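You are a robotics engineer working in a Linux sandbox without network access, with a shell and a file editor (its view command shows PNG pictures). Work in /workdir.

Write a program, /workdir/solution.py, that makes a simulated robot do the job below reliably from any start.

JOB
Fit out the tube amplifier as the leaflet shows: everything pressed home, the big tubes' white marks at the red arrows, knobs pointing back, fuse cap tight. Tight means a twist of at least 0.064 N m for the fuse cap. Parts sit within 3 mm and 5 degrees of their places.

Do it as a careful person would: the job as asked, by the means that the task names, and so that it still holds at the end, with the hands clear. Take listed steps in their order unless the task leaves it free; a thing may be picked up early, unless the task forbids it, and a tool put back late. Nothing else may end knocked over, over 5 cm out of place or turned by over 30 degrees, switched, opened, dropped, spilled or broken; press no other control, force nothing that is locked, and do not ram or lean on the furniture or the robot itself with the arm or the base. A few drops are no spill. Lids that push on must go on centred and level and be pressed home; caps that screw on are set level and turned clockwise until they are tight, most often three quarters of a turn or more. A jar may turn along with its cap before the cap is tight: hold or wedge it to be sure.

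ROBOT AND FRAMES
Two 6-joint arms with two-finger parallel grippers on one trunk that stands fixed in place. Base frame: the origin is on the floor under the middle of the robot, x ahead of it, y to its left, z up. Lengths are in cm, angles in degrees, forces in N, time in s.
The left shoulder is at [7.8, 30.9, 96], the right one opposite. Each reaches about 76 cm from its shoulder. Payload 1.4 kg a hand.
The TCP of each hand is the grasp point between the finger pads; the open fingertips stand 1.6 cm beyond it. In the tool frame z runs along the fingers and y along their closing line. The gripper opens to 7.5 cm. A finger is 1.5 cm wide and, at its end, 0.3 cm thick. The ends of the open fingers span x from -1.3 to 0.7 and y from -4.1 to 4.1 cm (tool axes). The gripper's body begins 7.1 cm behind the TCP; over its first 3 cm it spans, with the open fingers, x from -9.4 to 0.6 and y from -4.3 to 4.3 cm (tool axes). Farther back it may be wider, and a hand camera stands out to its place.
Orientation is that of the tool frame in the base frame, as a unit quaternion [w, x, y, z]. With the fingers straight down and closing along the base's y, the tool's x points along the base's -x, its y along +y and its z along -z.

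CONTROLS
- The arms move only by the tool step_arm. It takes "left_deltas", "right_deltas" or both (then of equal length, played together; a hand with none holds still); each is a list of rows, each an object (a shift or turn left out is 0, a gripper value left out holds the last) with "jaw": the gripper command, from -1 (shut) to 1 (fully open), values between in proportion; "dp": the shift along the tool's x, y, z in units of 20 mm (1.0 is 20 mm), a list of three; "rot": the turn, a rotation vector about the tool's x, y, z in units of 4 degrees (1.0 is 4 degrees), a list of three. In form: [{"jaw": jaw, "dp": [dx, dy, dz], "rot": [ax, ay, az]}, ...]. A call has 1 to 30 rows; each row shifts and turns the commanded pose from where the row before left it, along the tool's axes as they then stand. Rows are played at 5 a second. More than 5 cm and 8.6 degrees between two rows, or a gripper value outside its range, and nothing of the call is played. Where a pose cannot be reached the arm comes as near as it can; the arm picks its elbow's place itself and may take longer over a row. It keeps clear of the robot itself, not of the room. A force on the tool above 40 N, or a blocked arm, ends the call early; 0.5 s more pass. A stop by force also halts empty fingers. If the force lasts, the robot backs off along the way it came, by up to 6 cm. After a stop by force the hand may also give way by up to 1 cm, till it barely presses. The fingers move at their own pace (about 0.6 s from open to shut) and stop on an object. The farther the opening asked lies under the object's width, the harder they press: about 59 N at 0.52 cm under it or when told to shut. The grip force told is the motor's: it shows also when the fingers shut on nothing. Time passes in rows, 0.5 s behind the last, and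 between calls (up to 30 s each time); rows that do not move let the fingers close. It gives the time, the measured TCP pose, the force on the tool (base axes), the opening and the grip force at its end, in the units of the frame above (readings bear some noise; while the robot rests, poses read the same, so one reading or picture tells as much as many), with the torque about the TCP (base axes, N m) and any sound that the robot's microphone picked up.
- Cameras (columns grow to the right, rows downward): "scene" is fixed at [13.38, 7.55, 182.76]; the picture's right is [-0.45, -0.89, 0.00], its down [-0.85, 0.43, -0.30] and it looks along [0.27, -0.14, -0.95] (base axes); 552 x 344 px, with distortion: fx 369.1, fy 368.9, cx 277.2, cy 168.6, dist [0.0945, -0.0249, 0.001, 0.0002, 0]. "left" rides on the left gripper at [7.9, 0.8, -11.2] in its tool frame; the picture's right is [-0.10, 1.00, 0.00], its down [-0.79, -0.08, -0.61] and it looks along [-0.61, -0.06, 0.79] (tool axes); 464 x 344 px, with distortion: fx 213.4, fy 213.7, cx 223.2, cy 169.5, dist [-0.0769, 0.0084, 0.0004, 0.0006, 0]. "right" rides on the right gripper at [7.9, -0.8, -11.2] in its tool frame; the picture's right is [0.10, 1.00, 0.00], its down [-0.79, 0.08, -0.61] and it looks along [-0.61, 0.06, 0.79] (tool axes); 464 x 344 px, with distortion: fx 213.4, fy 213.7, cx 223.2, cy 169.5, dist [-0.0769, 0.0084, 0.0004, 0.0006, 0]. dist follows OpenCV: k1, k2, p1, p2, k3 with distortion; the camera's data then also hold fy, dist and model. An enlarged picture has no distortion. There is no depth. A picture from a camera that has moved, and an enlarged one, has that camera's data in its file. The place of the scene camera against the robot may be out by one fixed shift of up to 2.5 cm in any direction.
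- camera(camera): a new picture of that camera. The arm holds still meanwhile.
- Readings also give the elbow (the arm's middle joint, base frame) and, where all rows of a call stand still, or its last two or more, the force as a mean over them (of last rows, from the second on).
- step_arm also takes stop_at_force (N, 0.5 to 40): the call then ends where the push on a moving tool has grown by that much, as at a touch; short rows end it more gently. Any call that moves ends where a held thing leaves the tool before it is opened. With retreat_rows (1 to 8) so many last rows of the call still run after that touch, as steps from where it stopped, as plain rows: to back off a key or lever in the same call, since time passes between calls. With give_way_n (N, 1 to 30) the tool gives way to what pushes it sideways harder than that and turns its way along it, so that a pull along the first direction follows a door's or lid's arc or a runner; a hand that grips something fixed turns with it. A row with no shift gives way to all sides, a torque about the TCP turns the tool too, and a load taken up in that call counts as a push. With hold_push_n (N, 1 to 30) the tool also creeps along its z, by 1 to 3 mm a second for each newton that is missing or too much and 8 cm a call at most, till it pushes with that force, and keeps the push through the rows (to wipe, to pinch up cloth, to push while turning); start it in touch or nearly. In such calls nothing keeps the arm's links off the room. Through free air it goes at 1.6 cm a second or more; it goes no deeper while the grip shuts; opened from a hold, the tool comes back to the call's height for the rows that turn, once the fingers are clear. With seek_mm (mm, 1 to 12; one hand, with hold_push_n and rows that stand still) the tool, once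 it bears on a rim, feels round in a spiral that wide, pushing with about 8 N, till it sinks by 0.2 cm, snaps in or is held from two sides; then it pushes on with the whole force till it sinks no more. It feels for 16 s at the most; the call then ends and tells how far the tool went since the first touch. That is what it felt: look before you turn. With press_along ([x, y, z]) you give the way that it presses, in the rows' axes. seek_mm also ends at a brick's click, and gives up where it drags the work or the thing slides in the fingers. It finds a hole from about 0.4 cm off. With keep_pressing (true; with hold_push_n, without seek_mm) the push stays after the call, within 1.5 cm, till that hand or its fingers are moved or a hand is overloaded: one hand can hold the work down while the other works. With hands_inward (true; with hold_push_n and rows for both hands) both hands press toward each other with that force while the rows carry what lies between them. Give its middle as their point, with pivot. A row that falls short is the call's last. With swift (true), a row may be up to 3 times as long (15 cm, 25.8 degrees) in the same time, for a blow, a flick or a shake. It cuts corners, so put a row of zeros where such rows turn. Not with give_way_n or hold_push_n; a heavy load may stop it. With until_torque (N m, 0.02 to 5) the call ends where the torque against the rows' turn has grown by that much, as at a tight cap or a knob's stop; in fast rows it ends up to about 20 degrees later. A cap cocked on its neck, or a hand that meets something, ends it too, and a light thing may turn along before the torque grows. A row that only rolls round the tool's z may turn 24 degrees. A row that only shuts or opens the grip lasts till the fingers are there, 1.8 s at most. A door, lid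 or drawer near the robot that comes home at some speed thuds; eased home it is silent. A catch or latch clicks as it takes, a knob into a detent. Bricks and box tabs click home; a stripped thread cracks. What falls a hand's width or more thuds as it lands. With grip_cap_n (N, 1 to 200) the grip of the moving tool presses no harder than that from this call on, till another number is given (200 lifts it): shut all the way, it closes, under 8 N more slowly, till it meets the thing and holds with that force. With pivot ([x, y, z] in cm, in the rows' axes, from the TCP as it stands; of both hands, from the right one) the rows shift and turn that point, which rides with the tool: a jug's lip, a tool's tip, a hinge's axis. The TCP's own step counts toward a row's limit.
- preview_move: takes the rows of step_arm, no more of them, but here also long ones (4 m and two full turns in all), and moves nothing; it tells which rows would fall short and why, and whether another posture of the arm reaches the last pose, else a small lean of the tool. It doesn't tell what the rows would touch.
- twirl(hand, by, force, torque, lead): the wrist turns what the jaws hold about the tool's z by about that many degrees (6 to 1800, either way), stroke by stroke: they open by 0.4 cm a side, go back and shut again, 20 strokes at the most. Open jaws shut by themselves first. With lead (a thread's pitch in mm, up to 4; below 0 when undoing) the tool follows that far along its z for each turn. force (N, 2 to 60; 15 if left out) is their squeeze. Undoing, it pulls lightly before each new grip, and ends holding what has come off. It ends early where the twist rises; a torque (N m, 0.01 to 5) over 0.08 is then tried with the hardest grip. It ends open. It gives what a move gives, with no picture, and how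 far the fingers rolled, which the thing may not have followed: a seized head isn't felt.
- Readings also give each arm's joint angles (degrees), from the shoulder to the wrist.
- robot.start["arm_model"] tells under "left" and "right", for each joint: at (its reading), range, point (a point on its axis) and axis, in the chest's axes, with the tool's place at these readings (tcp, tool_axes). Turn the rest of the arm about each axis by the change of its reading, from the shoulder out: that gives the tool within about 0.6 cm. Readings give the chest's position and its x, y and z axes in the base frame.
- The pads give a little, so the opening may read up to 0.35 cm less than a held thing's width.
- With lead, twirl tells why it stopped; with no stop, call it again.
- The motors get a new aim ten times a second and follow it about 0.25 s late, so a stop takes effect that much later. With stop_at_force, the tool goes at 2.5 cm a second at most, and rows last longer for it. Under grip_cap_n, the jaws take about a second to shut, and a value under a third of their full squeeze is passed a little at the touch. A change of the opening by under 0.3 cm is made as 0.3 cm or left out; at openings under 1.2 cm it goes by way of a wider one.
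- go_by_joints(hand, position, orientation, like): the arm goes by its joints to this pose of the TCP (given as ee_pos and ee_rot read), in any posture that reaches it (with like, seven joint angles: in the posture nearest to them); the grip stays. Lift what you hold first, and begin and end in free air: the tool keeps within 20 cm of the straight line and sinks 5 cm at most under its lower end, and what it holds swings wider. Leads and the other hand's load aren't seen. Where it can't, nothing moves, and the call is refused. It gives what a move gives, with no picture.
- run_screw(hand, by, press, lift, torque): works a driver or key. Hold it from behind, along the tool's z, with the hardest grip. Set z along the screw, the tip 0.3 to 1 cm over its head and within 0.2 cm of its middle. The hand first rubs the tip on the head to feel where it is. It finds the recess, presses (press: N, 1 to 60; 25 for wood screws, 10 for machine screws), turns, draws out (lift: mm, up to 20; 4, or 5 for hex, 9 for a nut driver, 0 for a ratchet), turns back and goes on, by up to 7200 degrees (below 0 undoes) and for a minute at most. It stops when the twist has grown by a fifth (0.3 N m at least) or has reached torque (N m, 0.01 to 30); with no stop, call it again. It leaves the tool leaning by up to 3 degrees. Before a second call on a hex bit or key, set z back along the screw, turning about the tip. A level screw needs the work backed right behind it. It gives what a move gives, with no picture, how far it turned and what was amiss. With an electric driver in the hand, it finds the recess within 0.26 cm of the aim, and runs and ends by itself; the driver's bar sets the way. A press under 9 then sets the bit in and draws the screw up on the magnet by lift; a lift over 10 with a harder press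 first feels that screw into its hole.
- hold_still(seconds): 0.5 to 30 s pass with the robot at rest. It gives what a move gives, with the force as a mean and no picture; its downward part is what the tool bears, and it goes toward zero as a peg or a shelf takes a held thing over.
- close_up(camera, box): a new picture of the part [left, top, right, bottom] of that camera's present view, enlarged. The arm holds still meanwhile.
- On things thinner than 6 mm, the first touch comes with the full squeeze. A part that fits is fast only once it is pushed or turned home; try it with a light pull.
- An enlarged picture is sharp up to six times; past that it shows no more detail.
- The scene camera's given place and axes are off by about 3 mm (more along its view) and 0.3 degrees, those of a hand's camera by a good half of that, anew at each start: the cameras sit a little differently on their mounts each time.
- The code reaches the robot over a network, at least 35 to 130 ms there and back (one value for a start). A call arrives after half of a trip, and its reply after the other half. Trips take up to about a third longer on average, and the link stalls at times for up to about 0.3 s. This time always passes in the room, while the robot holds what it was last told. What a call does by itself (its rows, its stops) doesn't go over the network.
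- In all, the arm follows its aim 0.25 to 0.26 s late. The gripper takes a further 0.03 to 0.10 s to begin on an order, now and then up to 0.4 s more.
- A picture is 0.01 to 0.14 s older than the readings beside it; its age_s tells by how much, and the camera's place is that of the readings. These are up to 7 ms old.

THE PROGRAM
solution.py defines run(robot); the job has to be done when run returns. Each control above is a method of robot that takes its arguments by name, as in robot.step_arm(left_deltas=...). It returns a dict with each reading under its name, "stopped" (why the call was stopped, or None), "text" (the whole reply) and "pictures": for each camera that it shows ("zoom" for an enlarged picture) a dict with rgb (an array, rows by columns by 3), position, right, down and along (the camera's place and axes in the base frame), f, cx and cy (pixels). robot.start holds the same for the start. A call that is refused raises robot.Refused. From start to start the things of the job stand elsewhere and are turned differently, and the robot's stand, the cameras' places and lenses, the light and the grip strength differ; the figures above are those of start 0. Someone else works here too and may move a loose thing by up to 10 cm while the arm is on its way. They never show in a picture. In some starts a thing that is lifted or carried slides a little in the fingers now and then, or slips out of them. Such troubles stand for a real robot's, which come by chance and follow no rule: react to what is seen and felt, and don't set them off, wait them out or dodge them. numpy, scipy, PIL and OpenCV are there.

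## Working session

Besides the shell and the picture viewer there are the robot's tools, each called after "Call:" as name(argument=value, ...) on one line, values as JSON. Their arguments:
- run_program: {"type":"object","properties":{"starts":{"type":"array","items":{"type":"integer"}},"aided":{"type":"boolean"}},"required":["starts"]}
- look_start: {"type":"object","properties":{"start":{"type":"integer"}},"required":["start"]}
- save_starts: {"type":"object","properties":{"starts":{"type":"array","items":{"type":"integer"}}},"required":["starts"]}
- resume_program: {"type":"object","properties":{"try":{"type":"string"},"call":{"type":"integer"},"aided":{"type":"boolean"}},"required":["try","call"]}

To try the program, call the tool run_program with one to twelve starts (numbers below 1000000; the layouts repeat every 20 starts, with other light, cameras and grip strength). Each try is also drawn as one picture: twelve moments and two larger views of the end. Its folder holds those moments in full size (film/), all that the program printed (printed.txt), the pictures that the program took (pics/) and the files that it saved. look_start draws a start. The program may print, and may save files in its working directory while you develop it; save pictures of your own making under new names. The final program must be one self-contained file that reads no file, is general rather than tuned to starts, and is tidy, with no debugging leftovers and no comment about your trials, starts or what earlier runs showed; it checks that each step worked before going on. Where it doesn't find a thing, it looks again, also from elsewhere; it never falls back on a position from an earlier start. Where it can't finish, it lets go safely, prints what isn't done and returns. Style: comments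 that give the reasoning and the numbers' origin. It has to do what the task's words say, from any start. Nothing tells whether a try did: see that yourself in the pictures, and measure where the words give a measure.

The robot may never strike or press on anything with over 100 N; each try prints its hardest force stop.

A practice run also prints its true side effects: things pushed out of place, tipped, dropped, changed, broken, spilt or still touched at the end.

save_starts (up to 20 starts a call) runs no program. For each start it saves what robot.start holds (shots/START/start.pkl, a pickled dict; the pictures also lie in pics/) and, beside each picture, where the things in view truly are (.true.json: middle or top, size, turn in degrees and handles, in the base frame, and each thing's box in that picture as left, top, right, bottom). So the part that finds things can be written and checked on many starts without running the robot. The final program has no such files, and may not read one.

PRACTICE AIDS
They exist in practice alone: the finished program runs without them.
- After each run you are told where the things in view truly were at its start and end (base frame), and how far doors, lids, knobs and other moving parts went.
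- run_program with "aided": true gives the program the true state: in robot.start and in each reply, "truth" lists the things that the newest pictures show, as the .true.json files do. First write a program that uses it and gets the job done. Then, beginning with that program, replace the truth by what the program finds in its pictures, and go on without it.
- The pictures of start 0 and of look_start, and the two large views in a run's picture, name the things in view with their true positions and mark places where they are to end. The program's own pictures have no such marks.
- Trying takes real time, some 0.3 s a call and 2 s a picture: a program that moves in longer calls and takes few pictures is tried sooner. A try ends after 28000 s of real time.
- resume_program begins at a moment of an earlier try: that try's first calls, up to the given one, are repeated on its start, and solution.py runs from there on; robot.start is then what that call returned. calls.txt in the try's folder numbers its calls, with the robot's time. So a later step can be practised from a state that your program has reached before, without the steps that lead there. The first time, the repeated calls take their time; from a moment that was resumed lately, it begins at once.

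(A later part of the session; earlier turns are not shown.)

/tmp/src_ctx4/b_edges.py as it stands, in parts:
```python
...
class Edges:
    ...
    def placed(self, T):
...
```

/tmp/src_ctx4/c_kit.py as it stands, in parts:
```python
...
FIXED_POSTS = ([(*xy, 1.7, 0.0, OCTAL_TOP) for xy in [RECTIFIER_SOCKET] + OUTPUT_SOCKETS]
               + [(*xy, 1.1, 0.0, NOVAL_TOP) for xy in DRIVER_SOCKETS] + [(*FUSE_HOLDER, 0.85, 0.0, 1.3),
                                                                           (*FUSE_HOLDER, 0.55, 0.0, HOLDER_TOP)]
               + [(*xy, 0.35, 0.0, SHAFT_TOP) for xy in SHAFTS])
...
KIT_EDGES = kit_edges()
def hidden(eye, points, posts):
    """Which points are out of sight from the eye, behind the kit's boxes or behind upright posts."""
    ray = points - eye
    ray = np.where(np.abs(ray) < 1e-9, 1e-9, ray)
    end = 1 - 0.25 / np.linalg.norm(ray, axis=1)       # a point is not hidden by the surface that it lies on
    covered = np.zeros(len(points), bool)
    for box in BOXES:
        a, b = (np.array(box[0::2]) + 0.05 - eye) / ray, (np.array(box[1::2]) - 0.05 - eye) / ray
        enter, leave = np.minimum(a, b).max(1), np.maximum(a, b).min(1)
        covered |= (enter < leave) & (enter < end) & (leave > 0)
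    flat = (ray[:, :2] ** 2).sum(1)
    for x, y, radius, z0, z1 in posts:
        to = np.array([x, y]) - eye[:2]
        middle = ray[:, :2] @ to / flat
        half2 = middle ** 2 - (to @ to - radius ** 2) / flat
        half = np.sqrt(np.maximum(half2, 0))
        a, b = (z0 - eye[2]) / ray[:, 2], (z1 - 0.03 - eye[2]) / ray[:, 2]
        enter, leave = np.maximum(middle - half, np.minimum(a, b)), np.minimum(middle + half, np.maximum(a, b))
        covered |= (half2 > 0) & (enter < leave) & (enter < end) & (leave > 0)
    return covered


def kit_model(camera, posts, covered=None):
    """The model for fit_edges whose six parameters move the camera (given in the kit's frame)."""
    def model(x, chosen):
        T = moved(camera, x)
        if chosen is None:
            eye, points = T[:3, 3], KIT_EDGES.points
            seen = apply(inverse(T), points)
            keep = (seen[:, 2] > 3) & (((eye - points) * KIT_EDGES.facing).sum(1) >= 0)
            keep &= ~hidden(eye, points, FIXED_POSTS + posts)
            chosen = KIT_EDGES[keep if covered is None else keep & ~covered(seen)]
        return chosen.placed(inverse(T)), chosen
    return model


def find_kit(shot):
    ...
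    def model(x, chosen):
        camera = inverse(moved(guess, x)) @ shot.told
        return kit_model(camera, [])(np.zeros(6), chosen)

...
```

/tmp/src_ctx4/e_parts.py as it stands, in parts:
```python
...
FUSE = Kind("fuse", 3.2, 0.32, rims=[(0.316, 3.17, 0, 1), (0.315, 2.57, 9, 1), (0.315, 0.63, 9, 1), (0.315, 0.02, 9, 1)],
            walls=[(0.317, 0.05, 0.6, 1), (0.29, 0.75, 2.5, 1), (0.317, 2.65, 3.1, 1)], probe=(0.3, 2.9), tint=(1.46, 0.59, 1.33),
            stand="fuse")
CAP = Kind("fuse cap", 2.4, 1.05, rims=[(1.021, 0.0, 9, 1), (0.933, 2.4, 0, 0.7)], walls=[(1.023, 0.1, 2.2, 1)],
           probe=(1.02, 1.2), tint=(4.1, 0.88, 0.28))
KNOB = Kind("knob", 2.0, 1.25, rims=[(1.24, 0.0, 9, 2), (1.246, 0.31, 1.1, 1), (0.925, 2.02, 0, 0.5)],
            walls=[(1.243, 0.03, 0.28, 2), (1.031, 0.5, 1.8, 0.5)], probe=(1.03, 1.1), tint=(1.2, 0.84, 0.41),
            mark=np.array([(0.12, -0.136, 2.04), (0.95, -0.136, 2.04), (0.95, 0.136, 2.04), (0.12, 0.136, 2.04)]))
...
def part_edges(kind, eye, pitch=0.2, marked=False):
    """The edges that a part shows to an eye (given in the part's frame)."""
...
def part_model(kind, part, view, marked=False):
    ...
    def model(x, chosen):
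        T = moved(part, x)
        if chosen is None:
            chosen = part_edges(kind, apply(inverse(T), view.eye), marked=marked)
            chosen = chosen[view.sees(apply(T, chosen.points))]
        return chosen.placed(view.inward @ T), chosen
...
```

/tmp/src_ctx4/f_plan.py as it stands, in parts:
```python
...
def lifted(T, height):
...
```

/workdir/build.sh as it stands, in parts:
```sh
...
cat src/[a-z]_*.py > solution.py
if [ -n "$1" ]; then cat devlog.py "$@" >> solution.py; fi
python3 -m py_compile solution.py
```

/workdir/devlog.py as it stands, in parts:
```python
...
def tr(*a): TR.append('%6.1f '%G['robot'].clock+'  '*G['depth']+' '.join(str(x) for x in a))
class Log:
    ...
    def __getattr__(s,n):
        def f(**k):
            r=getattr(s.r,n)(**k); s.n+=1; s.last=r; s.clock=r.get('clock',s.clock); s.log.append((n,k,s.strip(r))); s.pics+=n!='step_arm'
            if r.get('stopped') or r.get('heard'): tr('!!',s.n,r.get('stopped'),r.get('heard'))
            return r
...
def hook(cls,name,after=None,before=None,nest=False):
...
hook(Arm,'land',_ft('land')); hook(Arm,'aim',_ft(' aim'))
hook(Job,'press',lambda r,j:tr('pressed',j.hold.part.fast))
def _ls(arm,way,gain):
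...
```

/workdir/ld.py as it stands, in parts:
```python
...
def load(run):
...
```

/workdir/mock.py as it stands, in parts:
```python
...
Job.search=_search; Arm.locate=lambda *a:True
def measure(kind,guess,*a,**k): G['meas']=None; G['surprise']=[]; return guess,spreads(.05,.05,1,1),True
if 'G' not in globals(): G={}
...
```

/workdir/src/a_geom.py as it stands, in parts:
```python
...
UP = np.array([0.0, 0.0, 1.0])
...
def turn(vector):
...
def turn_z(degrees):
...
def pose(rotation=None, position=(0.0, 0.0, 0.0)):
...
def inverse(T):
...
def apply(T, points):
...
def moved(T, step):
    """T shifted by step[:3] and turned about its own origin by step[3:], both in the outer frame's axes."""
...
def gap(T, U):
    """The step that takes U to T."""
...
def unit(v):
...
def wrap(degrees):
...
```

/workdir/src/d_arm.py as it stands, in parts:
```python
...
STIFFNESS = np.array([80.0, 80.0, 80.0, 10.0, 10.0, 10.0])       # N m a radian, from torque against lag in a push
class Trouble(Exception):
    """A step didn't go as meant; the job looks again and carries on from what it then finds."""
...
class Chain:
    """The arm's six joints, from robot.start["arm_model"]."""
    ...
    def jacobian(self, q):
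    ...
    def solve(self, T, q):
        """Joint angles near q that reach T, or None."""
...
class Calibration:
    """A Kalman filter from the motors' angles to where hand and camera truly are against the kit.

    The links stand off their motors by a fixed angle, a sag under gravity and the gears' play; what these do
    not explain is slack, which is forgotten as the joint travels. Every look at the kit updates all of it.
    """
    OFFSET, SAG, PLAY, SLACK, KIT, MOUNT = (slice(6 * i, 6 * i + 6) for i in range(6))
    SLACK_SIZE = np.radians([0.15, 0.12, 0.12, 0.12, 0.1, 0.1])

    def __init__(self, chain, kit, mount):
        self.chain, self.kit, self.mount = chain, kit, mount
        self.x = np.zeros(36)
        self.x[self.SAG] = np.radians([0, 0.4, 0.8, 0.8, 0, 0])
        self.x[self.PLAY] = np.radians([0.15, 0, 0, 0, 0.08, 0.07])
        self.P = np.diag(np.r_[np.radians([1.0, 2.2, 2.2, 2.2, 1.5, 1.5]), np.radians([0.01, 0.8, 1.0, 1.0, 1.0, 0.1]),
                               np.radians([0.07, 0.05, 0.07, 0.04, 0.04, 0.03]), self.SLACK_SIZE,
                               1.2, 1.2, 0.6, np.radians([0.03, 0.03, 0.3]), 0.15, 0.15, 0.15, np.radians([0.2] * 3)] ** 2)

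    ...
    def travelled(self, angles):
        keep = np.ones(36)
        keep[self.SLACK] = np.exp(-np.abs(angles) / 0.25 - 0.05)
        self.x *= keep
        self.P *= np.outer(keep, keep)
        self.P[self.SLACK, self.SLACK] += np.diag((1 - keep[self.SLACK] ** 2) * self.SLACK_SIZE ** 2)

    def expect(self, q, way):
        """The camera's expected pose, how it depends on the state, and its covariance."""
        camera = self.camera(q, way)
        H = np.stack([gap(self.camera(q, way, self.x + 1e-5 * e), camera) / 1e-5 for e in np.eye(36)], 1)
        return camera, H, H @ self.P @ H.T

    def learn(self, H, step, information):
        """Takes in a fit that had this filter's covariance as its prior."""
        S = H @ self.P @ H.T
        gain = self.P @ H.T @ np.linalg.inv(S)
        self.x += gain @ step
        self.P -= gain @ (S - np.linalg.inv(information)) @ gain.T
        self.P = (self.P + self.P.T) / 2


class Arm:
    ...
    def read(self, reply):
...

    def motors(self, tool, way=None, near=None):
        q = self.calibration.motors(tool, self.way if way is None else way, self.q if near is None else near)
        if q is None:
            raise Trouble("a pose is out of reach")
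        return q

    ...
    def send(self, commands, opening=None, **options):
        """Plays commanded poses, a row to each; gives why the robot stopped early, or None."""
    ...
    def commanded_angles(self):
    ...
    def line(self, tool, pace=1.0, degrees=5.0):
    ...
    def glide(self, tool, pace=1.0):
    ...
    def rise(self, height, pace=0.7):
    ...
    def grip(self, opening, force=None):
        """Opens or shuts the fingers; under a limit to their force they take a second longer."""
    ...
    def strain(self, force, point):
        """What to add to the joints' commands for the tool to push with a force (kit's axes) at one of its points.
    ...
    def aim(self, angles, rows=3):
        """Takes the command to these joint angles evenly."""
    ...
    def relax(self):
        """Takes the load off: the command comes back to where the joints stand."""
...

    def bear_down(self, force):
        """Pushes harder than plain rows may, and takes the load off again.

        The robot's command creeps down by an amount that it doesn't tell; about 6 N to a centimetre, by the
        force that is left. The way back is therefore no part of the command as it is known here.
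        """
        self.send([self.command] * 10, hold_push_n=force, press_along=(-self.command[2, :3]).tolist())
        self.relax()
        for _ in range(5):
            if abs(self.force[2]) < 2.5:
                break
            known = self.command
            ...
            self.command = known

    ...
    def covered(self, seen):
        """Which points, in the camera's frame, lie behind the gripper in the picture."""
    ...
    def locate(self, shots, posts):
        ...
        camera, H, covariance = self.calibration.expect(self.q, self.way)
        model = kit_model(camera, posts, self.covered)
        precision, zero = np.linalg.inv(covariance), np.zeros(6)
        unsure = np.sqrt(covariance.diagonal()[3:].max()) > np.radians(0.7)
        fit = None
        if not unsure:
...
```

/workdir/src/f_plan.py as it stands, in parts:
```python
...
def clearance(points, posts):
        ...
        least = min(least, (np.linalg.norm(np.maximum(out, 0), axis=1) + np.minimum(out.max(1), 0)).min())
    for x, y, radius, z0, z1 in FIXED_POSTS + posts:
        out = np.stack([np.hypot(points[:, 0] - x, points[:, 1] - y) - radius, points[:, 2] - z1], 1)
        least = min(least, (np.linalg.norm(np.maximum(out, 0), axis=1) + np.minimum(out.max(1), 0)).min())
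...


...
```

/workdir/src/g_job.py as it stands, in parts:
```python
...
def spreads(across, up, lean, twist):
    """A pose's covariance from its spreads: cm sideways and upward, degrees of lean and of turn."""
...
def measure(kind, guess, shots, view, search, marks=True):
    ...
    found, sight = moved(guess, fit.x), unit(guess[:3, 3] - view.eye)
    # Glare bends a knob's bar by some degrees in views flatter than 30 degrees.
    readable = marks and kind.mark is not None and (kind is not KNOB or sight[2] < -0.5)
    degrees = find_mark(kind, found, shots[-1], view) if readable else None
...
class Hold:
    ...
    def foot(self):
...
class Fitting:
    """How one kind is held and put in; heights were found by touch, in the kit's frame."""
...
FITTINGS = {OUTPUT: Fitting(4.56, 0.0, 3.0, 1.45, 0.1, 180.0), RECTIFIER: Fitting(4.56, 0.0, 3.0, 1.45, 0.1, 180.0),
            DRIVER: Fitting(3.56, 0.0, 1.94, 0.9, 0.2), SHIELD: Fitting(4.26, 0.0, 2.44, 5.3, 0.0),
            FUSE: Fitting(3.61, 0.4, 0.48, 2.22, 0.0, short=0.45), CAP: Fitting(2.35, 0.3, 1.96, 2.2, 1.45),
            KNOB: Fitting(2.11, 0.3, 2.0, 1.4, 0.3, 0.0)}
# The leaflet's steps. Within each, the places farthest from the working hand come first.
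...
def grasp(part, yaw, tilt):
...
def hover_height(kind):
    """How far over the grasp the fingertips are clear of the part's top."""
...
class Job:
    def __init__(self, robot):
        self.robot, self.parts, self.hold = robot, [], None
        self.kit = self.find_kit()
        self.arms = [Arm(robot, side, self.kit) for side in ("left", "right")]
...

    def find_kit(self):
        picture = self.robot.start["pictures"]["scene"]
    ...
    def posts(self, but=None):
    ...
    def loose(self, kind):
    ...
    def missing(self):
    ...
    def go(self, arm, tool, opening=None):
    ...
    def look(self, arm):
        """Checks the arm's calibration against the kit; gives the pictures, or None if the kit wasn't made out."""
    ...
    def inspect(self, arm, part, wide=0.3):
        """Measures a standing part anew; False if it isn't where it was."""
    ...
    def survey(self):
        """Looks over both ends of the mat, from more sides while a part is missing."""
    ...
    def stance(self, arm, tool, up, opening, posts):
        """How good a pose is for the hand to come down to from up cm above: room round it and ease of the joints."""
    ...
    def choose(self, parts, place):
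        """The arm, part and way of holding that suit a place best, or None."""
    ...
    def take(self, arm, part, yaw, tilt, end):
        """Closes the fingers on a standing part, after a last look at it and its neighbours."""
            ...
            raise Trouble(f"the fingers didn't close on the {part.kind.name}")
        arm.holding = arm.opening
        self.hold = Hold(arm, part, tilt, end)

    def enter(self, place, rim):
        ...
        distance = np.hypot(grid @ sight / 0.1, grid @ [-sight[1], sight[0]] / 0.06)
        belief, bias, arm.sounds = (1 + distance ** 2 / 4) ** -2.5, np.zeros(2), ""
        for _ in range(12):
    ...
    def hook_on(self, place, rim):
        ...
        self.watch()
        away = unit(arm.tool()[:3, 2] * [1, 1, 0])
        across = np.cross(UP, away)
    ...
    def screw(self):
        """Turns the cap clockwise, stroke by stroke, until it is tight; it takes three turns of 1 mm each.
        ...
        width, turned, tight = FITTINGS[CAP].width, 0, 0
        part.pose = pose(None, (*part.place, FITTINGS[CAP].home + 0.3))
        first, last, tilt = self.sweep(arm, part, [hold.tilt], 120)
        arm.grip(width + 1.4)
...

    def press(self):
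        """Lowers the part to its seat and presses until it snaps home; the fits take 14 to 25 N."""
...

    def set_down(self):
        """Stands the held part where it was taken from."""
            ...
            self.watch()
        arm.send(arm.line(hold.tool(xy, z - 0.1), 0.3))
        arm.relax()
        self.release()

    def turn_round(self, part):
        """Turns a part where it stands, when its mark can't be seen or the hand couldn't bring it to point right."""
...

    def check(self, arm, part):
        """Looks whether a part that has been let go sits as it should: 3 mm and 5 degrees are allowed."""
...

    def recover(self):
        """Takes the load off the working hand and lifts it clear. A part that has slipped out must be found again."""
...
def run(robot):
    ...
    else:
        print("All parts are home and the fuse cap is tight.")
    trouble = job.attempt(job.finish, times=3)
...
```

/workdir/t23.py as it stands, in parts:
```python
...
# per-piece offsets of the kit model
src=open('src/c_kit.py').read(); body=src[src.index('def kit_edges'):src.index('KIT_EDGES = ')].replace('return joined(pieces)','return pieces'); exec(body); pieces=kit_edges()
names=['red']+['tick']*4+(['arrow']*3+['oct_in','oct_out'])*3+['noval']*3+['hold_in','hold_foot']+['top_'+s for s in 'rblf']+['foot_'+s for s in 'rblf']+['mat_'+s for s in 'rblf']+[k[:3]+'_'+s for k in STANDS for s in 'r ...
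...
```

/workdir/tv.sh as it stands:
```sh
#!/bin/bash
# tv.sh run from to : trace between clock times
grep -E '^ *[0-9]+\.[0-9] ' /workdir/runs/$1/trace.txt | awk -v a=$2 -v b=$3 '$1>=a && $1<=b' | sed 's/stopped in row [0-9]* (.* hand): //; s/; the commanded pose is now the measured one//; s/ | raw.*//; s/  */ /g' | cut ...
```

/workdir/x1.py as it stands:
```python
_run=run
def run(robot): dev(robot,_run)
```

View /workdir/v/c.png

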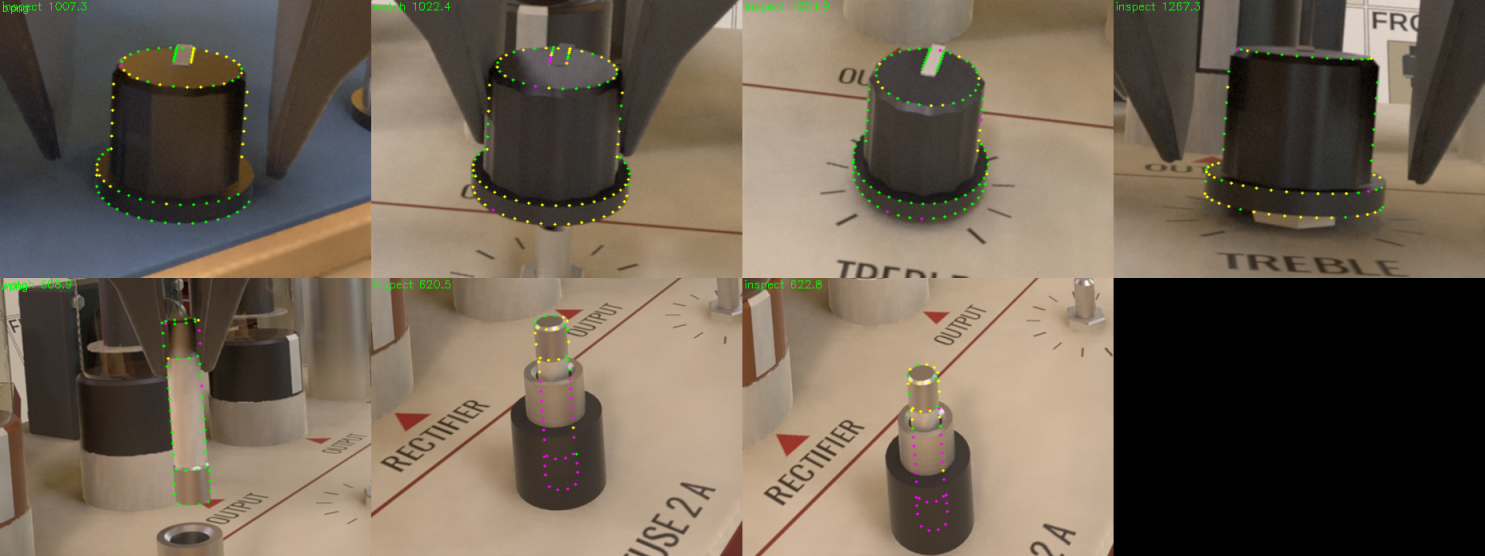

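```bash
cd /workdir; cat > tk.py <<'E'
import pickle,sys,numpy as np
run,name,a,b=sys.argv[1],sys.argv[2],float(sys.argv[3]),float(sys.argv[4]); side=sys.argv[5] if len(sys.argv)>5 else 'right'
L=pickle.load(open(f'runs/{run}/log.pkl','rb'))
for n,k,r in L:
    if 'clock' in r and a<=r['clock']<=b and side+'_ee_pos' in r:
        p=np.array(r[side+'_ee_pos']); T=sorted([t for t in r.get('truth') or [] if name in t['name']],key=lambda t:np.linalg.norm(t['centre']-p))
        print(r['clock'],n[:5],p,r[side+'_gripper_width'],r[side+'_gripper_force'],T and (T[0]['centre'],T[0]['yaw'],T[0]['tilt']))
E
python3 tk.py 023_start18 knob 1299 1312; for s in 16 17 18 19; do W=150 ./tv.sh 023_start$s 0 1500 | awk '/=====/{k=$3; n=0} /watch/{n++; if(n==1){w=$0; sub(/.*\/[0-9]* /,"",w); sub(/ [M-] \[.*err/,"",w); sub(/tilt.*/,"",w); printf "%s %s| ", substr(k,1,2), w}}'; echo; done
```

```text
1300.9 step_ [ 43.85 -24.49  77.72] 3.3 0.1 ([43.8, -24.4, 76.4], -25.0, 0)
1303.7 step_ [ 43.82 -24.47  77.86] 3.3 0.1 ([43.8, -24.4, 76.4], -25.0, 0)
1304.8 step_ [ 43.82 -24.48  77.87] 2.01 55.0 ([43.6, -24.7, 76.4], -34.0, 0)
1307.0 step_ [ 43.67 -24.49  80.79] 2.01 55.2 ([43.4, -24.7, 79.3], -34.0, 0)
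1312.0 step_ [51.07 -6.32 87.27] 2.01 55.3 ([51.2, -7.1, 85.6], -99.0, 1)
ou [0.6] [-0.03 0.02 -0. ] yaw -0.1 | ou [2.0] [-0.01 0.04 -0.08] yaw -0.5 | re [2.4] [ 0.03 0.02 -0.11] yaw -0.1 | dr [3.5] [-0.05 0.06 0.07] tyaw -90.0 | dr [3.0] [-0.08 0.02 -0.02] tyaw -89.0 | dr [1.4] [-0.05 0.1 -0.06] tyaw -90.0 | sh [1.0] [ 0.07 0.08 -0.11] tyaw -90.0 | sh [1.1] [ 0.01 0.02 -0.17] tyaw -90.0 | sh [0.9] [-0.06 0.03 -0.1 ] tyaw -90.0 | fu [0.7] [-0.12 0.04 -0.09] tyaw -90.0 | fu [0.9] [-0.14 0.06 -0.01] tyaw -90.0 | kn [0.7] [-0.05 0.09 -0.02] yaw -0.1 | kn [0.8] [-0.08 0. 0. ] yaw 0.1 | kn [0.8] [-0.05 0.07 -0.03] yaw -1.1 | kn [3.1] [-0.06 -0.02 -0.14] yaw -2.8 | 
ou [1.3] [-0. 0.05 -0.02] yaw 0.7 | ou [1.5] [-0.01 0. -0.08] yaw 0.7 | re [3.6] [-0.06 0.02 -0.06] yaw -0.1 | dr [1.6] [ 0.01 0.09 -0.05] tyaw -90.0 | dr [2.1] [-0.09 0.07 -0.07] tyaw -90.0 | dr [1.3] [-0.17 0.06 0.05] tyaw -90.0 | sh [1.4] [-0.09 0.06 -0.01] tyaw -90.0 | sh [0.8] [-0.11 0.02 -0.1 ] tyaw -92.0 | sh [0.6] [-0.1 -0. -0.01] tyaw -89.0 | fu [3.8] [-0.04 -0.03 -0.04] tyaw -91.0 | fu [0.6] [-0.05 0.01 -0.03] tyaw -89.0 | kn [0.9] [-0.2 0.01 0.02] yaw 0.0 | kn [1.2] [-0.26 0. 0.03] yaw 0.5 | kn [0.8] [-0.14 0.03 -0.05] yaw -0.2 | kn [0.7] [-0.1 -0.01 -0.01] yaw 0.2 | 
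ou [0.9] [ 0.02 0.06 -0.01] yaw 0.6 | ou [0.6] [ 0.01 0.05 -0.02] yaw -0.4 | re [1.9] [ 0.01 0.07 -0.05] yaw 0.2 | dr [1.7] [-0.15 0.1 -0.03] tyaw -90.0 | dr [3.7] [ 0.02 0.14 -0.06] tyaw -90.0 | dr [0.9] [-0.11 0.07 -0.07] tyaw -90.0 | sh [0.5] [ 0.03 0.08 -0.02] tyaw -90.0 | sh [1.4] [-0.07 0.03 -0.15] tyaw -90.0 | sh [2.8] [-0.05 0.01 -0.17] tyaw -90.0 | fu [0.5] [-0.07 -0. -0.01] tyaw -92.0 | fu [0.9] [-0.15 0.05 -0.03] tyaw -90.0 | kn [1.1] [-0.13 0.06 -0.05] yaw 0.7 | kn [2.4] [ 0.12 0.02 -0.19] yaw 4.6 | kn [2.5] [ 0.16 0.06 -0.17] yaw 5.9 | kn [3.8] [ 0.19 -0. -0.19] yaw 9.0 | kn [3.1] [-0.01 0.16 -0.1 ] yaw -10.0 | 
ou [1.2] [-0.04 0.06 -0.03] yaw -0.2 | ou [2.4] [-0.08 0.04 -0.05] yaw -0.1 | re [3.0] [-0.03 -0.05 -0.11] yaw -0.4 | dr [1.9] [-0.22 0.05 -0.08] tyaw -90.0 | dr [2.7] [-0.03 0.06 -0.06] tyaw -91.0 | dr [1.1] [-0.14 0.04 -0.07] tyaw -90.0 | sh [1.1] [-0. -0.04 -0.07] tyaw -89.0 | sh [0.7] [-0.09 0.03 -0.14] tyaw -90.0 | sh [0.5] [-0.17 0.03 -0.11] tyaw -90.0 | fu [1.1] [-0.11 0. -0.03] tyaw -92.0 | 
```

```bash
cd /workdir; cat > st.sh <<'E'
#!/bin/bash
# st.sh run... : landings per part (cap: watches-1), b = bear_down used, time
for r in "$@"; do echo -n "$r: "; W=150 /workdir/tv.sh $r 0 9000 | awk '/=====/{if(k)printf "%s%d%s ",k,(k=="ca"?w-1:n),b; k=($4=="cap"?"ca":substr($3,1,2)); n=0;w=0;b=""} /^ *[0-9.]* land/{n++} / watch /{w++} / bore /{b="b"} /TROUBLE/{b=b"!"} /END/{printf "%s%d%s  %ss\n",k,n,b,$1}'; done
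E
chmod +x st.sh; ./st.sh 023_start1{6,7,8,9}; for s in 16 17 18; do W=150 ./tv.sh 023_start$s 600 950 | grep -E "sweep|^ *[0-9.]* M " | awk '/sweep/{printf "%s ",$0; next} {m=$0; sub(/\].*/,"",m); sub(/.* /,"",m); printf "%s ",m}'; echo; done; cat > t29.py <<'E'
import pickle,sys,numpy as np
exec(open('/tmp/s.py').read())
np.set_printoptions(precision=2,suppress=True,linewidth=200)
L=pickle.load(open('runs/023_start17/log.pkl','rb')); st=L[0][2]
chest=pose(np.array(st["chest axes"],float).T,st["chest position"]); ch=Chain(st['arm_model']['left'],chest)
def rd(r):
    w,x,y,z=r['left_ee_rot']; return pose(Rotation.from_quat([x,y,z,w]).as_matrix(),r['left_ee_pos'])
C=rd(st)
for n,k,r in L[1:]:
    if n=='step_arm' and 'left_deltas' in k:
        for row in k['left_deltas']: C=C@pose(turn(np.radians(row['rot'])*4),np.array(row['dp'])*2)
        if 30<r['clock']<92:
            q=np.radians(r['left_joint angles'])[ch.joints]; qc=ch.solve(C,q); w=np.r_[np.array(r['left_wrist_force'])/100,r['left_moment']]
            print(r['clock'],k.get('hold_push_n',''),np.degrees(qc-q) if qc is not None else None,np.degrees(-ch.jacobian(q).T@w/STIFFNESS),r['left_wrist_force'])
E
cat src/[a-f]_*.py > /tmp/s.py; python3 t29.py | tail -19
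```

```text
023_start16: ou1b ou1b re1 dr1 dr1b dr1 sh1b sh1b sh1b fu1 ca1 kn2b kn2b kn2b kn1b  1092.0s
023_start17: ou1b ou1b re1b dr1b dr1b dr1b sh1b sh1b sh1b fu2 ca1 kn4b kn3b kn6b kn2  1207.2s
023_start18: ou1b ou1b re1b dr1b dr1b dr1b sh1b sh1b sh1b fu1 ca5 kn1b kn12! kn7b! kn0 kn5b! kn0 kn2b! kn0  1497.2s
023_start19: ou1b ou1b re2 dr1b dr1b dr1b sh1b sh1b sh1b fu1! fu0! fu0! fu0! fu0! fu0!  853.5s
 653.9 sweep (40, -80, 35) -0.04 0.06 0.07 0.02 -0.02  0.05  0.03 0.15 0.22 0.04 
 661.7 sweep (40, -80, 50)   0.02 -0.02  0.01 0.07 0.03 0.01 0.06 0.21 0.17  
 730.0 sweep (40, -80, 35)  0.02 0.01 0.02 0.03 0.08 0.01 0.01 0.01 0.05 0.34 0.28 0.02 
47.1  [-0.11 -0.17 -0.16  0.16 -0.2  -0.33] [-0.23 -0.14 -0.15 -0.69  0.64 -0.17] [-0.2, -0.8, -0.3]
50.7  [-0.09 -0.19 -0.04 -0.05 -0.14 -0.29] [-0.06  0.08  0.2   0.88  0.12  0.1 ] [0.7, -0.2, 0.0]
51.9  [-0.19 -0.19 -0.04  0.05 -0.14 -0.29] [-0.05 -0.04  0.11  0.59  0.2   0.11] [0.7, -0.1, -0.4]
54.2  [-0.19 -1.22 -0.33 -0.   -0.24 -0.29] [ 0.14 -0.44 -0.42 -1.36 -0.53  0.15] [-0.4, 0.5, -1.5]
61.5  [-0.02  1.1  -0.67 -0.1   0.09 -0.09] [ 0.14  0.28  0.14  0.09 -0.14  0.34] [0.0, 0.5, 0.7]
64.0  [-0.43  0.52  0.62 -1.01 -0.37  0.54] [-0.05  0.49  0.37  1.34  0.09  0.06] [0.5, -0.4, 1.1]
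67.4  [-0.05 -0.56 -0.21  0.14  0.01  0.03] [ 0.32 -0.15 -0.08 -0.09 -0.6  -0.14] [0.3, 0.6, -0.4]
71.8  [-0.08  0.83 -0.1  -0.19  0.06 -0.17] [ 0.16 -0.23 -0.01  0.88 -0.36  0.08] [1.1, -0.2, -0.7]
73.0  [-0.08  1.5   0.31  3.45  0.18 -0.11] [-0.03  0.77  0.71  3.58  0.23 -0.11] [1.6, -1.0, 1.4]
74.3  [ 0.1  -0.93  0.17  0.07  0.25 -0.27] [ 0.62  0.07  0.43  3.72 -1.4   0.44] [3.4, -0.3, -0.4]
75.7  [ 0.1   4.12  1.99  7.63  0.67 -0.38] [-0.42  3.03  1.88  4.97  1.16 -0.37] [-0.6, -0.8, 7.0]
77.1  [-0.    4.23  2.05  7.63  0.7  -0.39] [ 0.14  3.08  1.72  3.12 -0.06 -0.06] [-1.1, 1.0, 7.5]
79.7 28 [-0.    4.13  1.45  8.83  0.6  -0.39] [ 0.24  8.8   4.54  4.99  0.16 -0.25] [-5.3, 3.7, 22.4]
81.3  [ 0.02  1.39 -3.39  3.13 -0.02 -0.15] [-0.26  5.27  2.47  0.71  0.52  0.09] [-5.1, 2.3, 14.0]
82.5  [ 0.02  1.08 -7.07  7.22 -0.02 -0.15] [-0.21  1.73  0.14 -5.34  0.26 -0.25] [-6.5, 3.1, 5.4]
83.9  [-0.08  1.08 -8.82  8.77 -0.02 -0.15] [-0.12  0.59 -0.28 -4.52 -0.03 -0.48] [-4.7, 2.2, 2.2]
85.5  [-0.12 -0.36 -6.68  7.11 -0.13 -0.15] [-0.12  1.88  1.14  2.23  0.17 -0.24] [0.0, -0.4, 4.8]
87.1  [-0.02 -0.26 -6.68  7.01 -0.03 -0.15] [ 0.1  -0.11 -0.04  0.04 -0.27  0.09] [0.3, 0.1, -0.3]
90.6  None [ 0.3  -0.58 -0.64 -3.65 -0.73  0.44] [-1.8, 1.9, -1.3]
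```

```bash
cd /workdir; sed -n 43,70p src/b_edges.py; sed -n 123,222p src/b_edges.py; for s in 16 17 18; do W=120 ./tv.sh 023_start$s 800 950 | grep "inspect fuse cap"; done
```

```text
class Edges:
    """Sample points on edges: place, direction, look, width (for lines), weight and the side they face."""

    def __init__(self, points=(), along=(), look=STEP, width=0.0, weight=1.0, facing=(0, 0, 0)):
        self.points = np.reshape(points, (-1, 3)).astype(float)
        count = len(self.points)
        self.along = np.broadcast_to(np.reshape(along, (-1, 3)), (count, 3))
        self.facing = np.broadcast_to(np.reshape(facing, (-1, 3)), (count, 3))
        self.look, self.width, self.weight = (np.broadcast_to(v, count) for v in (look, width, weight))

    def fields(self):
        return self.points, self.along, self.look, self.width, self.weight, self.facing

    def __getitem__(self, keep):
        return Edges(*(field[keep] for field in self.fields()))

    def __len__(self):
        return len(self.points)

    def placed(self, T):
        R = T[:3, :3]
        return Edges(apply(T, self.points), self.along @ R.T, self.look, self.width, self.weight, self.facing @ R.T)


def joined(pieces):
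    return Edges(*(np.concatenate(field) for field in zip(*(piece.fields() for piece in pieces))))


def project_edges(shot, edges):
    """For edges in the camera's frame: pixels, the normals to their right, and line widths in pixels."""
    at = shot.pixels(edges.points)
    tangent = unit(shot.pixels(edges.points + 0.01 * edges.along) - at)
    return at, tangent[:, ::-1] * [-1, 1], edges.width * shot.f[0] / np.maximum(edges.points[:, 2], 1)


class Fit:
    """Outcome of fit_edges: the parameters, their information matrix, and the share of samples that agree."""

    def __init__(self, x, information, share, hits):
        self.x, self.information, self.share, self.hits = x, information, share, hits

    def spread(self):
        return np.sqrt(np.diag(np.linalg.inv(self.information)))


def fit_edges(shots, model, x, prior_x, prior_information, reaches=(8, 4, 3)):
    """Fits parameters x so that model(x), edges in the camera's frame, lies on the pictures' edges.

    model(x, chosen) returns the edges and a token for the samples that are in view; with that token passed
    back it returns the same samples, which keeps the differences for the Jacobian consistent.
    Each sample keeps a few candidate edges and follows the nearest, under a Tukey weight.
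    """
    x = np.array(x, float)
    information, share, hits = prior_information, 0.0, 0
    for reach in reaches:
        edges, chosen = model(x, None)
        nudged = [model(x + 1e-4 * e, chosen)[0].points for e in np.eye(len(x))]
        rows = []
        for shot in shots:
            at, normal, width = project_edges(shot, edges)
            keep = shot.holds(at) & (edges.points[:, 2] > 3)
            if keep.any():
                at, normal = at[keep], normal[keep]
                slope = np.stack([((shot.pixels(p[keep]) - at) * normal).sum(1) / 1e-4 for p in nudged], 1)
                found = edge_candidates(edge_response(shot, at, normal, edges.look[keep], width[keep], reach + 1))
                rows.append((slope, *found, edges.weight[keep]))
        if not rows:
            return Fit(x, prior_information, 0.0, 0)
        slope, offset, strength, weight = (np.concatenate(v) for v in zip(*rows))
        step = np.zeros(len(x))
        for limit in np.geomspace(reach + 1, max(1.2, reach / 3), 8):
            miss = offset - (slope @ step)[:, None]
            nearest = np.argmin(np.abs(miss), 1)[:, None]
            miss, power = (np.take_along_axis(v, nearest, 1)[:, 0] for v in (miss, strength))
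            # One sample is good to about 0.6 px, allowing for errors that neighbours share.
            w = weight * np.minimum(power / 0.12, 1) * np.clip(1 - (miss / limit) ** 2, 0, 1) ** 2 / 0.6 ** 2
            information = prior_information + slope.T @ (w[:, None] * slope)
            step += np.linalg.solve(information, slope.T @ (w * miss) + prior_information @ (prior_x - x - step))
        x += step
        agree = np.abs(miss) < 1.0
        share, hits = float(np.average(agree, weights=weight)), int(agree.sum())
    return Fit(x, information, share, hits)


def search_edges(shot, model, x, covariance, reach, tries=3):
    """Rough parameters for fit_edges where the guess x may be off by up to reach pixels.

    Every sample's response across its edge is tabled once; clouds of parameters drawn from the covariance
    are scored against that table and narrowed round their best members. Gives one guess for each try.
    """
    edges, chosen = model(x, None)
    at, normal, width = project_edges(shot, edges)
    keep = shot.holds(at) & (edges.points[:, 2] > 3)
    if keep.sum() < 8:
        return [x]
    at, normal = at[keep], normal[keep]
    slope = np.stack([((shot.pixels(model(x + 1e-4 * e, chosen)[0].points[keep]) - at) * normal).sum(1) / 1e-4
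                      for e in np.eye(len(x))], 1).astype(np.float32)
    response = np.clip(edge_response(shot, at, normal, edges.look[keep], width[keep], reach), 0, 0.2)
    response = (response * edges.weight[keep, None]).astype(np.float32)
    tables = []
    for blur in (7, 5, 5, 3, 3, 1):
        table = cv2.blur(cv2.dilate(response, np.ones((1, blur))), (blur + 2, 1))
        table -= 0.7 * cv2.blur(table, (31, 1))       # busy surroundings must not count as a match
        table[:, [0, -1]] = 0
        tables.append(table)
    random = np.random.default_rng(0)
    precision, guesses = np.linalg.inv(covariance), []
    for _ in range(tries):
        cloud = random.multivariate_normal(np.zeros(len(x)), covariance, 6000)
        for table in tables:
            column = np.clip(cloud.astype(np.float32) @ slope.T + reach + 0.5, 0, 2 * reach).astype(int)
            score = table[np.arange(len(at)), column].mean(1) - 2e-4 * ((cloud @ precision) * cloud).sum(1)
            best = cloud[np.argsort(-score)[:40]]
            scatter = random.multivariate_normal(np.zeros(len(x)), 0.3 * np.cov(best.T) + 1e-3 * covariance, 2000)
            cloud = np.vstack([best, best[random.integers(0, 20, 2000)] + scatter])
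        guesses.append(x + best[0])
    return guesses


def locate_edges(shots, model, x, covariance, reach):
    """Searches in the first picture, fits every guess to all pictures and keeps the one that agrees best."""
    precision = np.linalg.inv(covariance)
    fits = []
    for guess in search_edges(shots[0], model, x, covariance, reach):
        rough = fit_edges(shots[:1], model, guess, x, precision, (6, 4))
        fits.append(fit_edges(shots, model, rough.x, x, precision, (5, 3)))
    return max(fits, key=lambda fit: fit.share)
 830.6 inspect fuse cap True sh 0.76/48 [0.8] - [-6.58 12.99 1.44] y-0.0 t0.1 err [-0.08 -0.01 0. ] tyaw -86.0 tilt 0
 858.7 inspect fuse cap True sh 0.81/53 [1.0] - [-6.58 12.98 1.44] y-0.0 t0.0 err [-0.08 -0.02 0. ] tyaw -88.0 tilt 0
 923.3 inspect fuse cap True sh 0.79/51 [0.9] - [-6.58 13. 1.45] y-0.0 t0.1 err [-0.08 0. 0.01] tyaw -88.0 tilt 0
```

```bash
cd /workdir
python3 - <<'E'
def sub(s,a,b):
    assert s.count(a)==1,(s.count(a),a); return s.replace(a,b)
s=open('src/c_kit.py').read()
s=sub(s,s[s.index("def kit_model("):s.index("def find_kit(")],'''def kit_model(camera, posts, covered=None, slip=(0.0, 0.0, 0.0)):
    """The model for fit_edges that moves the camera (six parameters, kit's frame) and the mat under the chassis (three)."""
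    def model(x, chosen):
        T = moved(camera, x[:6])
        if chosen is None:
            eye, points = T[:3, 3], KIT_EDGES.points
            seen = apply(inverse(T), points)
            keep = (seen[:, 2] > 3) & (((eye - points) * KIT_EDGES.facing).sum(1) >= 0)
            keep &= ~hidden(eye, points, posts)
            chosen = KIT_EDGES[keep if covered is None else keep & ~covered(seen)]
        dx, dy, angle = x[6:] + slip
        edges, on_mat = chosen.placed(inverse(T)), chosen.points[:, 2] < -1
        edges.points[on_mat] = apply(inverse(T) @ pose(turn(angle * UP), (dx, dy, 0)), chosen.points[on_mat])
        return edges, chosen
    return model


''')
s=sub(s,"return kit_model(camera, [])(np.zeros(6), chosen)","return kit_model(camera, [])(np.zeros(9), chosen)")
s=sub(s,"    for x, y, radius, z0, z1 in posts:\n        to =","    for x, y, radius, z0, z1 in FIXED_POSTS + posts:\n        to =")
open('src/c_kit.py','w').write(s)

s=open('src/e_parts.py').read()
s=sub(s,"chosen = part_edges(kind, apply(inverse(T), view.eye), marked=marked)","chosen = part_edges(kind, apply(inverse(T), view.eye), 0.12 if kind is FUSE else 0.2, marked)")
open('src/e_parts.py','w').write(s)

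s=open('src/d_arm.py').read()
s=sub(s,'''    not explain is slack, which is forgotten as the joint travels. Every look at the kit updates all of it.
    """
    OFFSET, SAG, PLAY, SLACK, KIT, MOUNT = (slice(6 * i, 6 * i + 6) for i in range(6))
''','''    not explain is slack, which is forgotten as the joint travels. Every look at the kit updates all of it, and
    also how far the mat has slipped under the chassis (x, y and turn), as the presses make the chassis creep.
    """
    OFFSET, SAG, PLAY, SLACK, KIT, MOUNT, SLIP = (slice(6 * i, 6 * i + 6) for i in range(7))
''')
s=sub(s,"self.x = np.zeros(36)","self.x = np.zeros(39)")
s=sub(s,"0.15, 0.15, 0.15, np.radians([0.2] * 3)] ** 2)","0.15, 0.15, 0.15, np.radians([0.2] * 3),\n                               0.02, 0.02, np.radians(0.02)] ** 2)")
s=sub(s,"keep = np.ones(36)","keep = np.ones_like(self.x)")
s=sub(s,s[s.index("    def expect(self"):s.index("    def learn(self")],'''    def nudged(self):
        """Allows for the chassis having crept by some tenths of a millimetre, while the mat stayed."""
        creep = np.zeros((len(self.x), 3))
        creep[self.KIT][:2, :2], creep[self.KIT][5, 2], creep[self.SLIP] = self.kit[:2, :2], 1, -np.eye(3)
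        self.P += creep @ np.diag([0.04, 0.03, np.radians(0.05)]) ** 2 @ creep.T

    def expect(self, q, way):
        """The camera's expected pose; how that and the slip depend on the state, and their covariance."""
        camera, units = self.camera(q, way), np.eye(len(self.x))
        H = np.stack([gap(self.camera(q, way, self.x + 1e-5 * e), camera) / 1e-5 for e in units], 1)
        H = np.vstack([H, units[self.SLIP]])
        return camera, H, H @ self.P @ H.T

''')
s=sub(s,'''        model = kit_model(camera, posts, self.covered)
        precision, zero = np.linalg.inv(covariance), np.zeros(6)
        unsure = np.sqrt(covariance.diagonal()[3:].max()) > np.radians(0.7)''','''        model = kit_model(camera, posts, self.covered, self.calibration.x[Calibration.SLIP])
        precision, zero = np.linalg.inv(covariance), np.zeros(9)
        unsure = np.sqrt(covariance.diagonal()[3:6].max()) > np.radians(0.7)''')
s=sub(s,s[s.index("    def bear_down(self"):s.index("        for _ in range(5):\n            if abs(self.force[2])")],'''    def bear_down(self, forces):
        """Pushes harder than plain rows may, with one force after another until a snap is heard; then takes the load off.

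        The robot's command creeps down by an amount that it doesn't tell; about 6 N to a centimetre, by the
        force that is left. The way back is therefore no part of the command as it is known here.
        """
        for force in forces:
            stopped = self.send([self.command] * 8, hold_push_n=force, press_along=(-self.tool()[2, :3]).tolist())
            if stopped or "snap" in self.sounds:
                break
        self.relax()
''')
open('src/d_arm.py','w').write(s)

s=open('src/g_job.py').read()
s=sub(s,"KNOB: Fitting(2.11, 0.3, 2.0, 1.4, 0.3, 0.0)","KNOB: Fitting(2.45, 0.4, 2.0, 1.3, 0.27, 0.0)")
s=sub(s,s[s.index("    def press(self):"):s.index("    def set_down(self):")],'''    def lower(self):
        """Lets the part down into its place as far as it goes without force."""
        hold, fitting = self.hold, FITTINGS[self.hold.part.kind]
        hold.arm.send(hold.arm.line(hold.tool(hold.foot()[:2], fitting.home + fitting.short), 0.5))

    def press(self):
        """Presses until the part snaps home. The fits take up to 25 N; beyond 30 N the part slides in the fingers."""
        hold, arm = self.hold, self.hold.arm
        rest = arm.commanded_angles()
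        for force in (10, 18):
            if "snap" in arm.sounds or arm.aim(rest + arm.strain(-force * UP, hold.inside[:3, 3])):
                break
        if "snap" not in arm.sounds:
            arm.bear_down((20, 26, 30, 30))
        for each in self.arms:
            each.calibration.nudged()

    def release(self):
        """Takes the load off, opens the fingers a little and lifts them off the part."""
        hold, arm, part = self.hold, self.hold.arm, self.hold.part
        arm.relax()
        part.fast = part.fast or "snap" in arm.sounds
        part.pose, part.covariance, self.hold = hold.pose(), spreads(0.3, 0.3, 2, 4), None
        if part.place:
            x, y, z = part.pose[:3, 3]
            part.pose = pose(turn_z(part.yaw()), (*part.place, FITTINGS[part.kind].home if part.fast or part.kind is FUSE else z))
        arm.grip(FITTINGS[part.kind].width + 0.8)
        arm.rise(hover_height(part.kind))

''')
s=sub(s,"        arm.send(arm.line(hold.tool(xy, z - 0.1), 0.3))\n        arm.relax()\n","        arm.send(arm.line(hold.tool(xy, z - 0.1), 0.3))\n")
s=sub(s,"belief, bias, arm.sounds = (1 + distance ** 2 / 4) ** -2.5, np.zeros(2), \"\"","belief, bias = (1 + distance ** 2 / 4) ** -2.5, np.zeros(2)")
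s=sub(s,"        arm.holding = arm.opening\n","        arm.holding, arm.sounds = arm.opening, \"\"\n")
s=sub(s,s[s.index("    def check(self"):s.index("    def recover(self")],'''    def examine(self, arm, part):
        """Measures a part on its place; from higher up and from the sides too, until it and a knob's bar are made out."""
        facing = np.degrees(np.arctan2(arm.tool()[1, 2], arm.tool()[0, 2]))
        others = [lifted(grasp(part, yaw, tilt), up) for yaw, tilt, up in ((facing, 40, 7), (-35, 30, 6), (35, 30, 6))]
        seen, part.marked = False, part.kind is not KNOB and part.marked
        for tool in [None] + others:
            if tool is not None:
                if self.stance(arm, tool, 0, arm.opening, self.posts()) < 1:
                    continue
                self.go(arm, tool)
            self.look(arm)
            seen |= self.inspect(arm, part)
            if seen and (part.marked or part.kind is not KNOB):
                return
        if not seen and not part.fast:
            self.parts.remove(part)
            raise Trouble(f"the {part.kind.name} isn't in its place")

    def aim_knob(self):
        """A knob locks as it snaps home, and its bar can't be read between the fingers: so it is let go on its shaft,
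        looked at from above and taken again, until it points right."""
        arm, part, tilt = self.hold.arm, self.hold.part, self.hold.tilt
        yaw = np.degrees(np.arctan2(arm.tool()[1, 2], arm.tool()[0, 2]))
        for _ in range(3):
            arm.glide(self.hold.tool(part.place, self.hold.foot()[2]))
            self.release()
            self.examine(arm, part)
            right = abs(part.yaw() - FITTINGS[KNOB].yaw) < 2.5
            self.take(arm, part, yaw, tilt, FITTINGS[KNOB].yaw)
            if right or part.fast:
                return

    def check(self, arm, part):
        """Whether a part that has been let go sits as it should; 3 mm and 5 degrees are allowed."""
        fitting = FITTINGS[part.kind]
        self.examine(arm, part)
        if not (part.fast or part.kind is FUSE) or part.pose[2, 3] > fitting.home + 0.27:
            part.fast = False
            raise Trouble(f"the {part.kind.name} isn't home")
        if fitting.yaw is not None and abs(wrap(part.yaw() - fitting.yaw)) > 4.7:
            self.faults.append(f"the {part.kind.name} at {part.place} points {abs(wrap(part.yaw() - fitting.yaw)):.0f} degrees off")

    def fit(self, kind, place):
        """One step of the leaflet, from wherever an earlier attempt at it has left off."""
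        if self.hold is None:
            if self.missing():
                self.survey()
            parts = [part for part in self.parts if part.kind is kind and part.place == place] or self.loose(kind)
            choice = self.choose(parts, place)
            if choice is None:
                if parts and kind.mark is not None and parts[0].place is None:
                    self.turn_round(parts[0])
                raise Trouble(f"no {kind.name} could be taken to its place")
            self.take(*choice)
        arm, part = self.hold.arm, self.hold.part
        if part.place is None:
            arm.rise(3, 0.6)
            (self.hook_on if kind is CAP else self.enter)(place, FITTINGS[kind].rim)
            part.place = place
        if kind is CAP:
            self.screw()
        else:
            if kind is KNOB:
                self.aim_knob()
            self.lower()
            if kind is not FUSE and not part.fast:      # the fuse just stands in its holder
                self.press()
            self.release()
        self.check(arm, part)

''')
s=sub(s,"        self.robot, self.parts, self.hold = robot, [], None\n","        self.robot, self.parts, self.hold, self.faults = robot, [], None, []\n")
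s=sub(s,'''        print("All parts are home and the fuse cap is tight.")''','''        print("; ".join(["All parts are home and the fuse cap is tight"] + job.faults) + ".")''')
open('src/g_job.py','w').write(s)
d=open('devlog.py').read()
d=sub(d,"hook(Job,'press',lambda r,j:tr('pressed',j.hold.part.fast))","hook(Job,'press',lambda r,j:tr('pressed','snap' in j.hold.arm.sounds,'slip',j.hold.arm.calibration.x[-3:]*[1,1,57]))")
d=sub(d,"tr('!!',s.n,r.get('stopped'),r.get('heard'))","tr('!!',s.n,r.get('stopped'),r.get('heard'),k.get('hold_push_n',''))")
open('devlog.py','w').write(d)
E
grep -n "hidden(" src/*.py; grep -n "kit_model(" *.py src/*.py | cut -c1-80
```

```text
src/c_kit.py:63:def hidden(eye, points, posts):
src/c_kit.py:93:            keep &= ~hidden(eye, points, posts)
src/e_parts.py:54:        clear = (seen[:, 2] > 3) & ~hidden(self.eye, points, self.posts)
sh.py:12:                if k['tag']=='look': e=kit_model(k['camera'],k['posts']
solution.py:365:def kit_model(camera, posts, covered=None):
solution.py:410:        return kit_model(camera, [])(np.zeros(6), chosen)
solution.py:797:        model = kit_model(camera, posts, self.covered)
src/c_kit.py:85:def kit_model(camera, posts, covered=None, slip=(0.0, 0.0, 0.0))
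src/c_kit.py:133:        return kit_model(camera, [])(np.zeros(9), chosen)
src/d_arm.py:392:        model = kit_model(camera, posts, self.covered, self.cal
```

```bash
cd /workdir; python3 - <<'E'
def sub(s,a,b):
    assert s.count(a)==1,(s.count(a),a); return s.replace(a,b)
s=open('src/g_job.py').read()
s=sub(s,"arm.glide(self.hold.tool(part.place, self.hold.foot()[2]))","arm.glide(self.hold.tool(part.place, min(self.hold.foot()[2], FITTINGS[KNOB].home + 0.45)))")
s=sub(s,'''    # Glare bends a knob's bar by some degrees in views flatter than 30 degrees.
    readable = marks and kind.mark is not None and (kind is not KNOB or sight[2] < -0.5)''','''    # Glare bends a knob's bar by some degrees in views flatter than 37 degrees.
    readable = marks and kind.mark is not None and (kind is not KNOB or sight[2] < -0.6)''')
s=sub(s,"        part.pose = pose(None, (*part.place, FITTINGS[CAP].home + 0.3))\n","        part.pose, part.covariance = pose(None, (*part.place, FITTINGS[CAP].home + 0.3)), spreads(0.3, 0.3, 2, 4)\n")
s=sub(s,'''            part.fast = False
            raise''','''            part.fast = False
            if part.pose[2, 3] > fitting.rim - 0.2:     # it only stands on the rim, and has to be set in anew
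                part.place = None
            raise''')
s=sub(s,"            x, y, z = part.pose[:3, 3]\n            part.pose = pose(turn_z(part.yaw()), (*part.place, FITTINGS[part.kind].home if part.fast or part.kind is FUSE else z))\n","            z = FITTINGS[part.kind].home if part.fast or part.kind is FUSE else part.pose[2, 3]\n            part.pose = pose(turn_z(part.yaw()), (*part.place, z))\n")
s=s.replace("np.degrees(np.arctan2(arm.tool()[1, 2], arm.tool()[0, 2]))","arm.facing()")
s=sub(s,'''        facing = arm.facing()
        others = [lifted(grasp(part, yaw, tilt), up) for yaw, tilt, up in ((facing, 40, 7), (-35, 30, 6), (35, 30, 6))]''','''        others = [lifted(grasp(part, yaw, tilt), up) for yaw, tilt, up in ((arm.facing(), 40, 7), (-35, 30, 6), (35, 30, 6))]''')
s=sub(s,'''        arm, part, tilt = self.hold.arm, self.hold.part, self.hold.tilt
        yaw = arm.facing()
''','''        arm, part, yaw, tilt = self.hold.arm, self.hold.part, self.hold.arm.facing(), self.hold.tilt
''')
s=sub(s,"away = unit(arm.tool()[:3, 2] * [1, 1, 0])","away = turn_z(arm.facing())[:, 0]")
open('src/g_job.py','w').write(s)
s=open('src/d_arm.py').read()
s=sub(s,"    def motors(self, tool, way=None, near=None):",'''    def facing(self):
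        """The hand's yaw, as hand_rotation takes it."""
        x, y = self.tool()[:2, 1]
        return np.degrees(np.arctan2(-x, y))

    def motors(self, tool, way=None, near=None):''')
open('src/d_arm.py','w').write(s)
E
sed -n 12p sh.py | cut -c1-250; sed -i '12s/np.zeros(6)/np.zeros(9)/' sh.py; sed -i "s/def measure(kind,guess,\*a,\*\*k): G\['meas'\]=None/def measure(kind,guess,*a,**k): G['meas']=None/" mock.py; ./build.sh x1.py && OMP_NUM_THREADS=1 timeout 550 python3 mock.py 2>&1 | tail -5; grep -E "TROUBLE|END|Error" /tmp/mock/trace.txt | cut -c1-150
```

```text
                if k['tag']=='look': e=kit_model(k['camera'],k['posts'],cv)(np.zeros(6),None)[0]
All parts are home and the fuse cap is tight.
mock time 132.10941171646118
 874.0 END calls 644 pics 333 cpu 131
```

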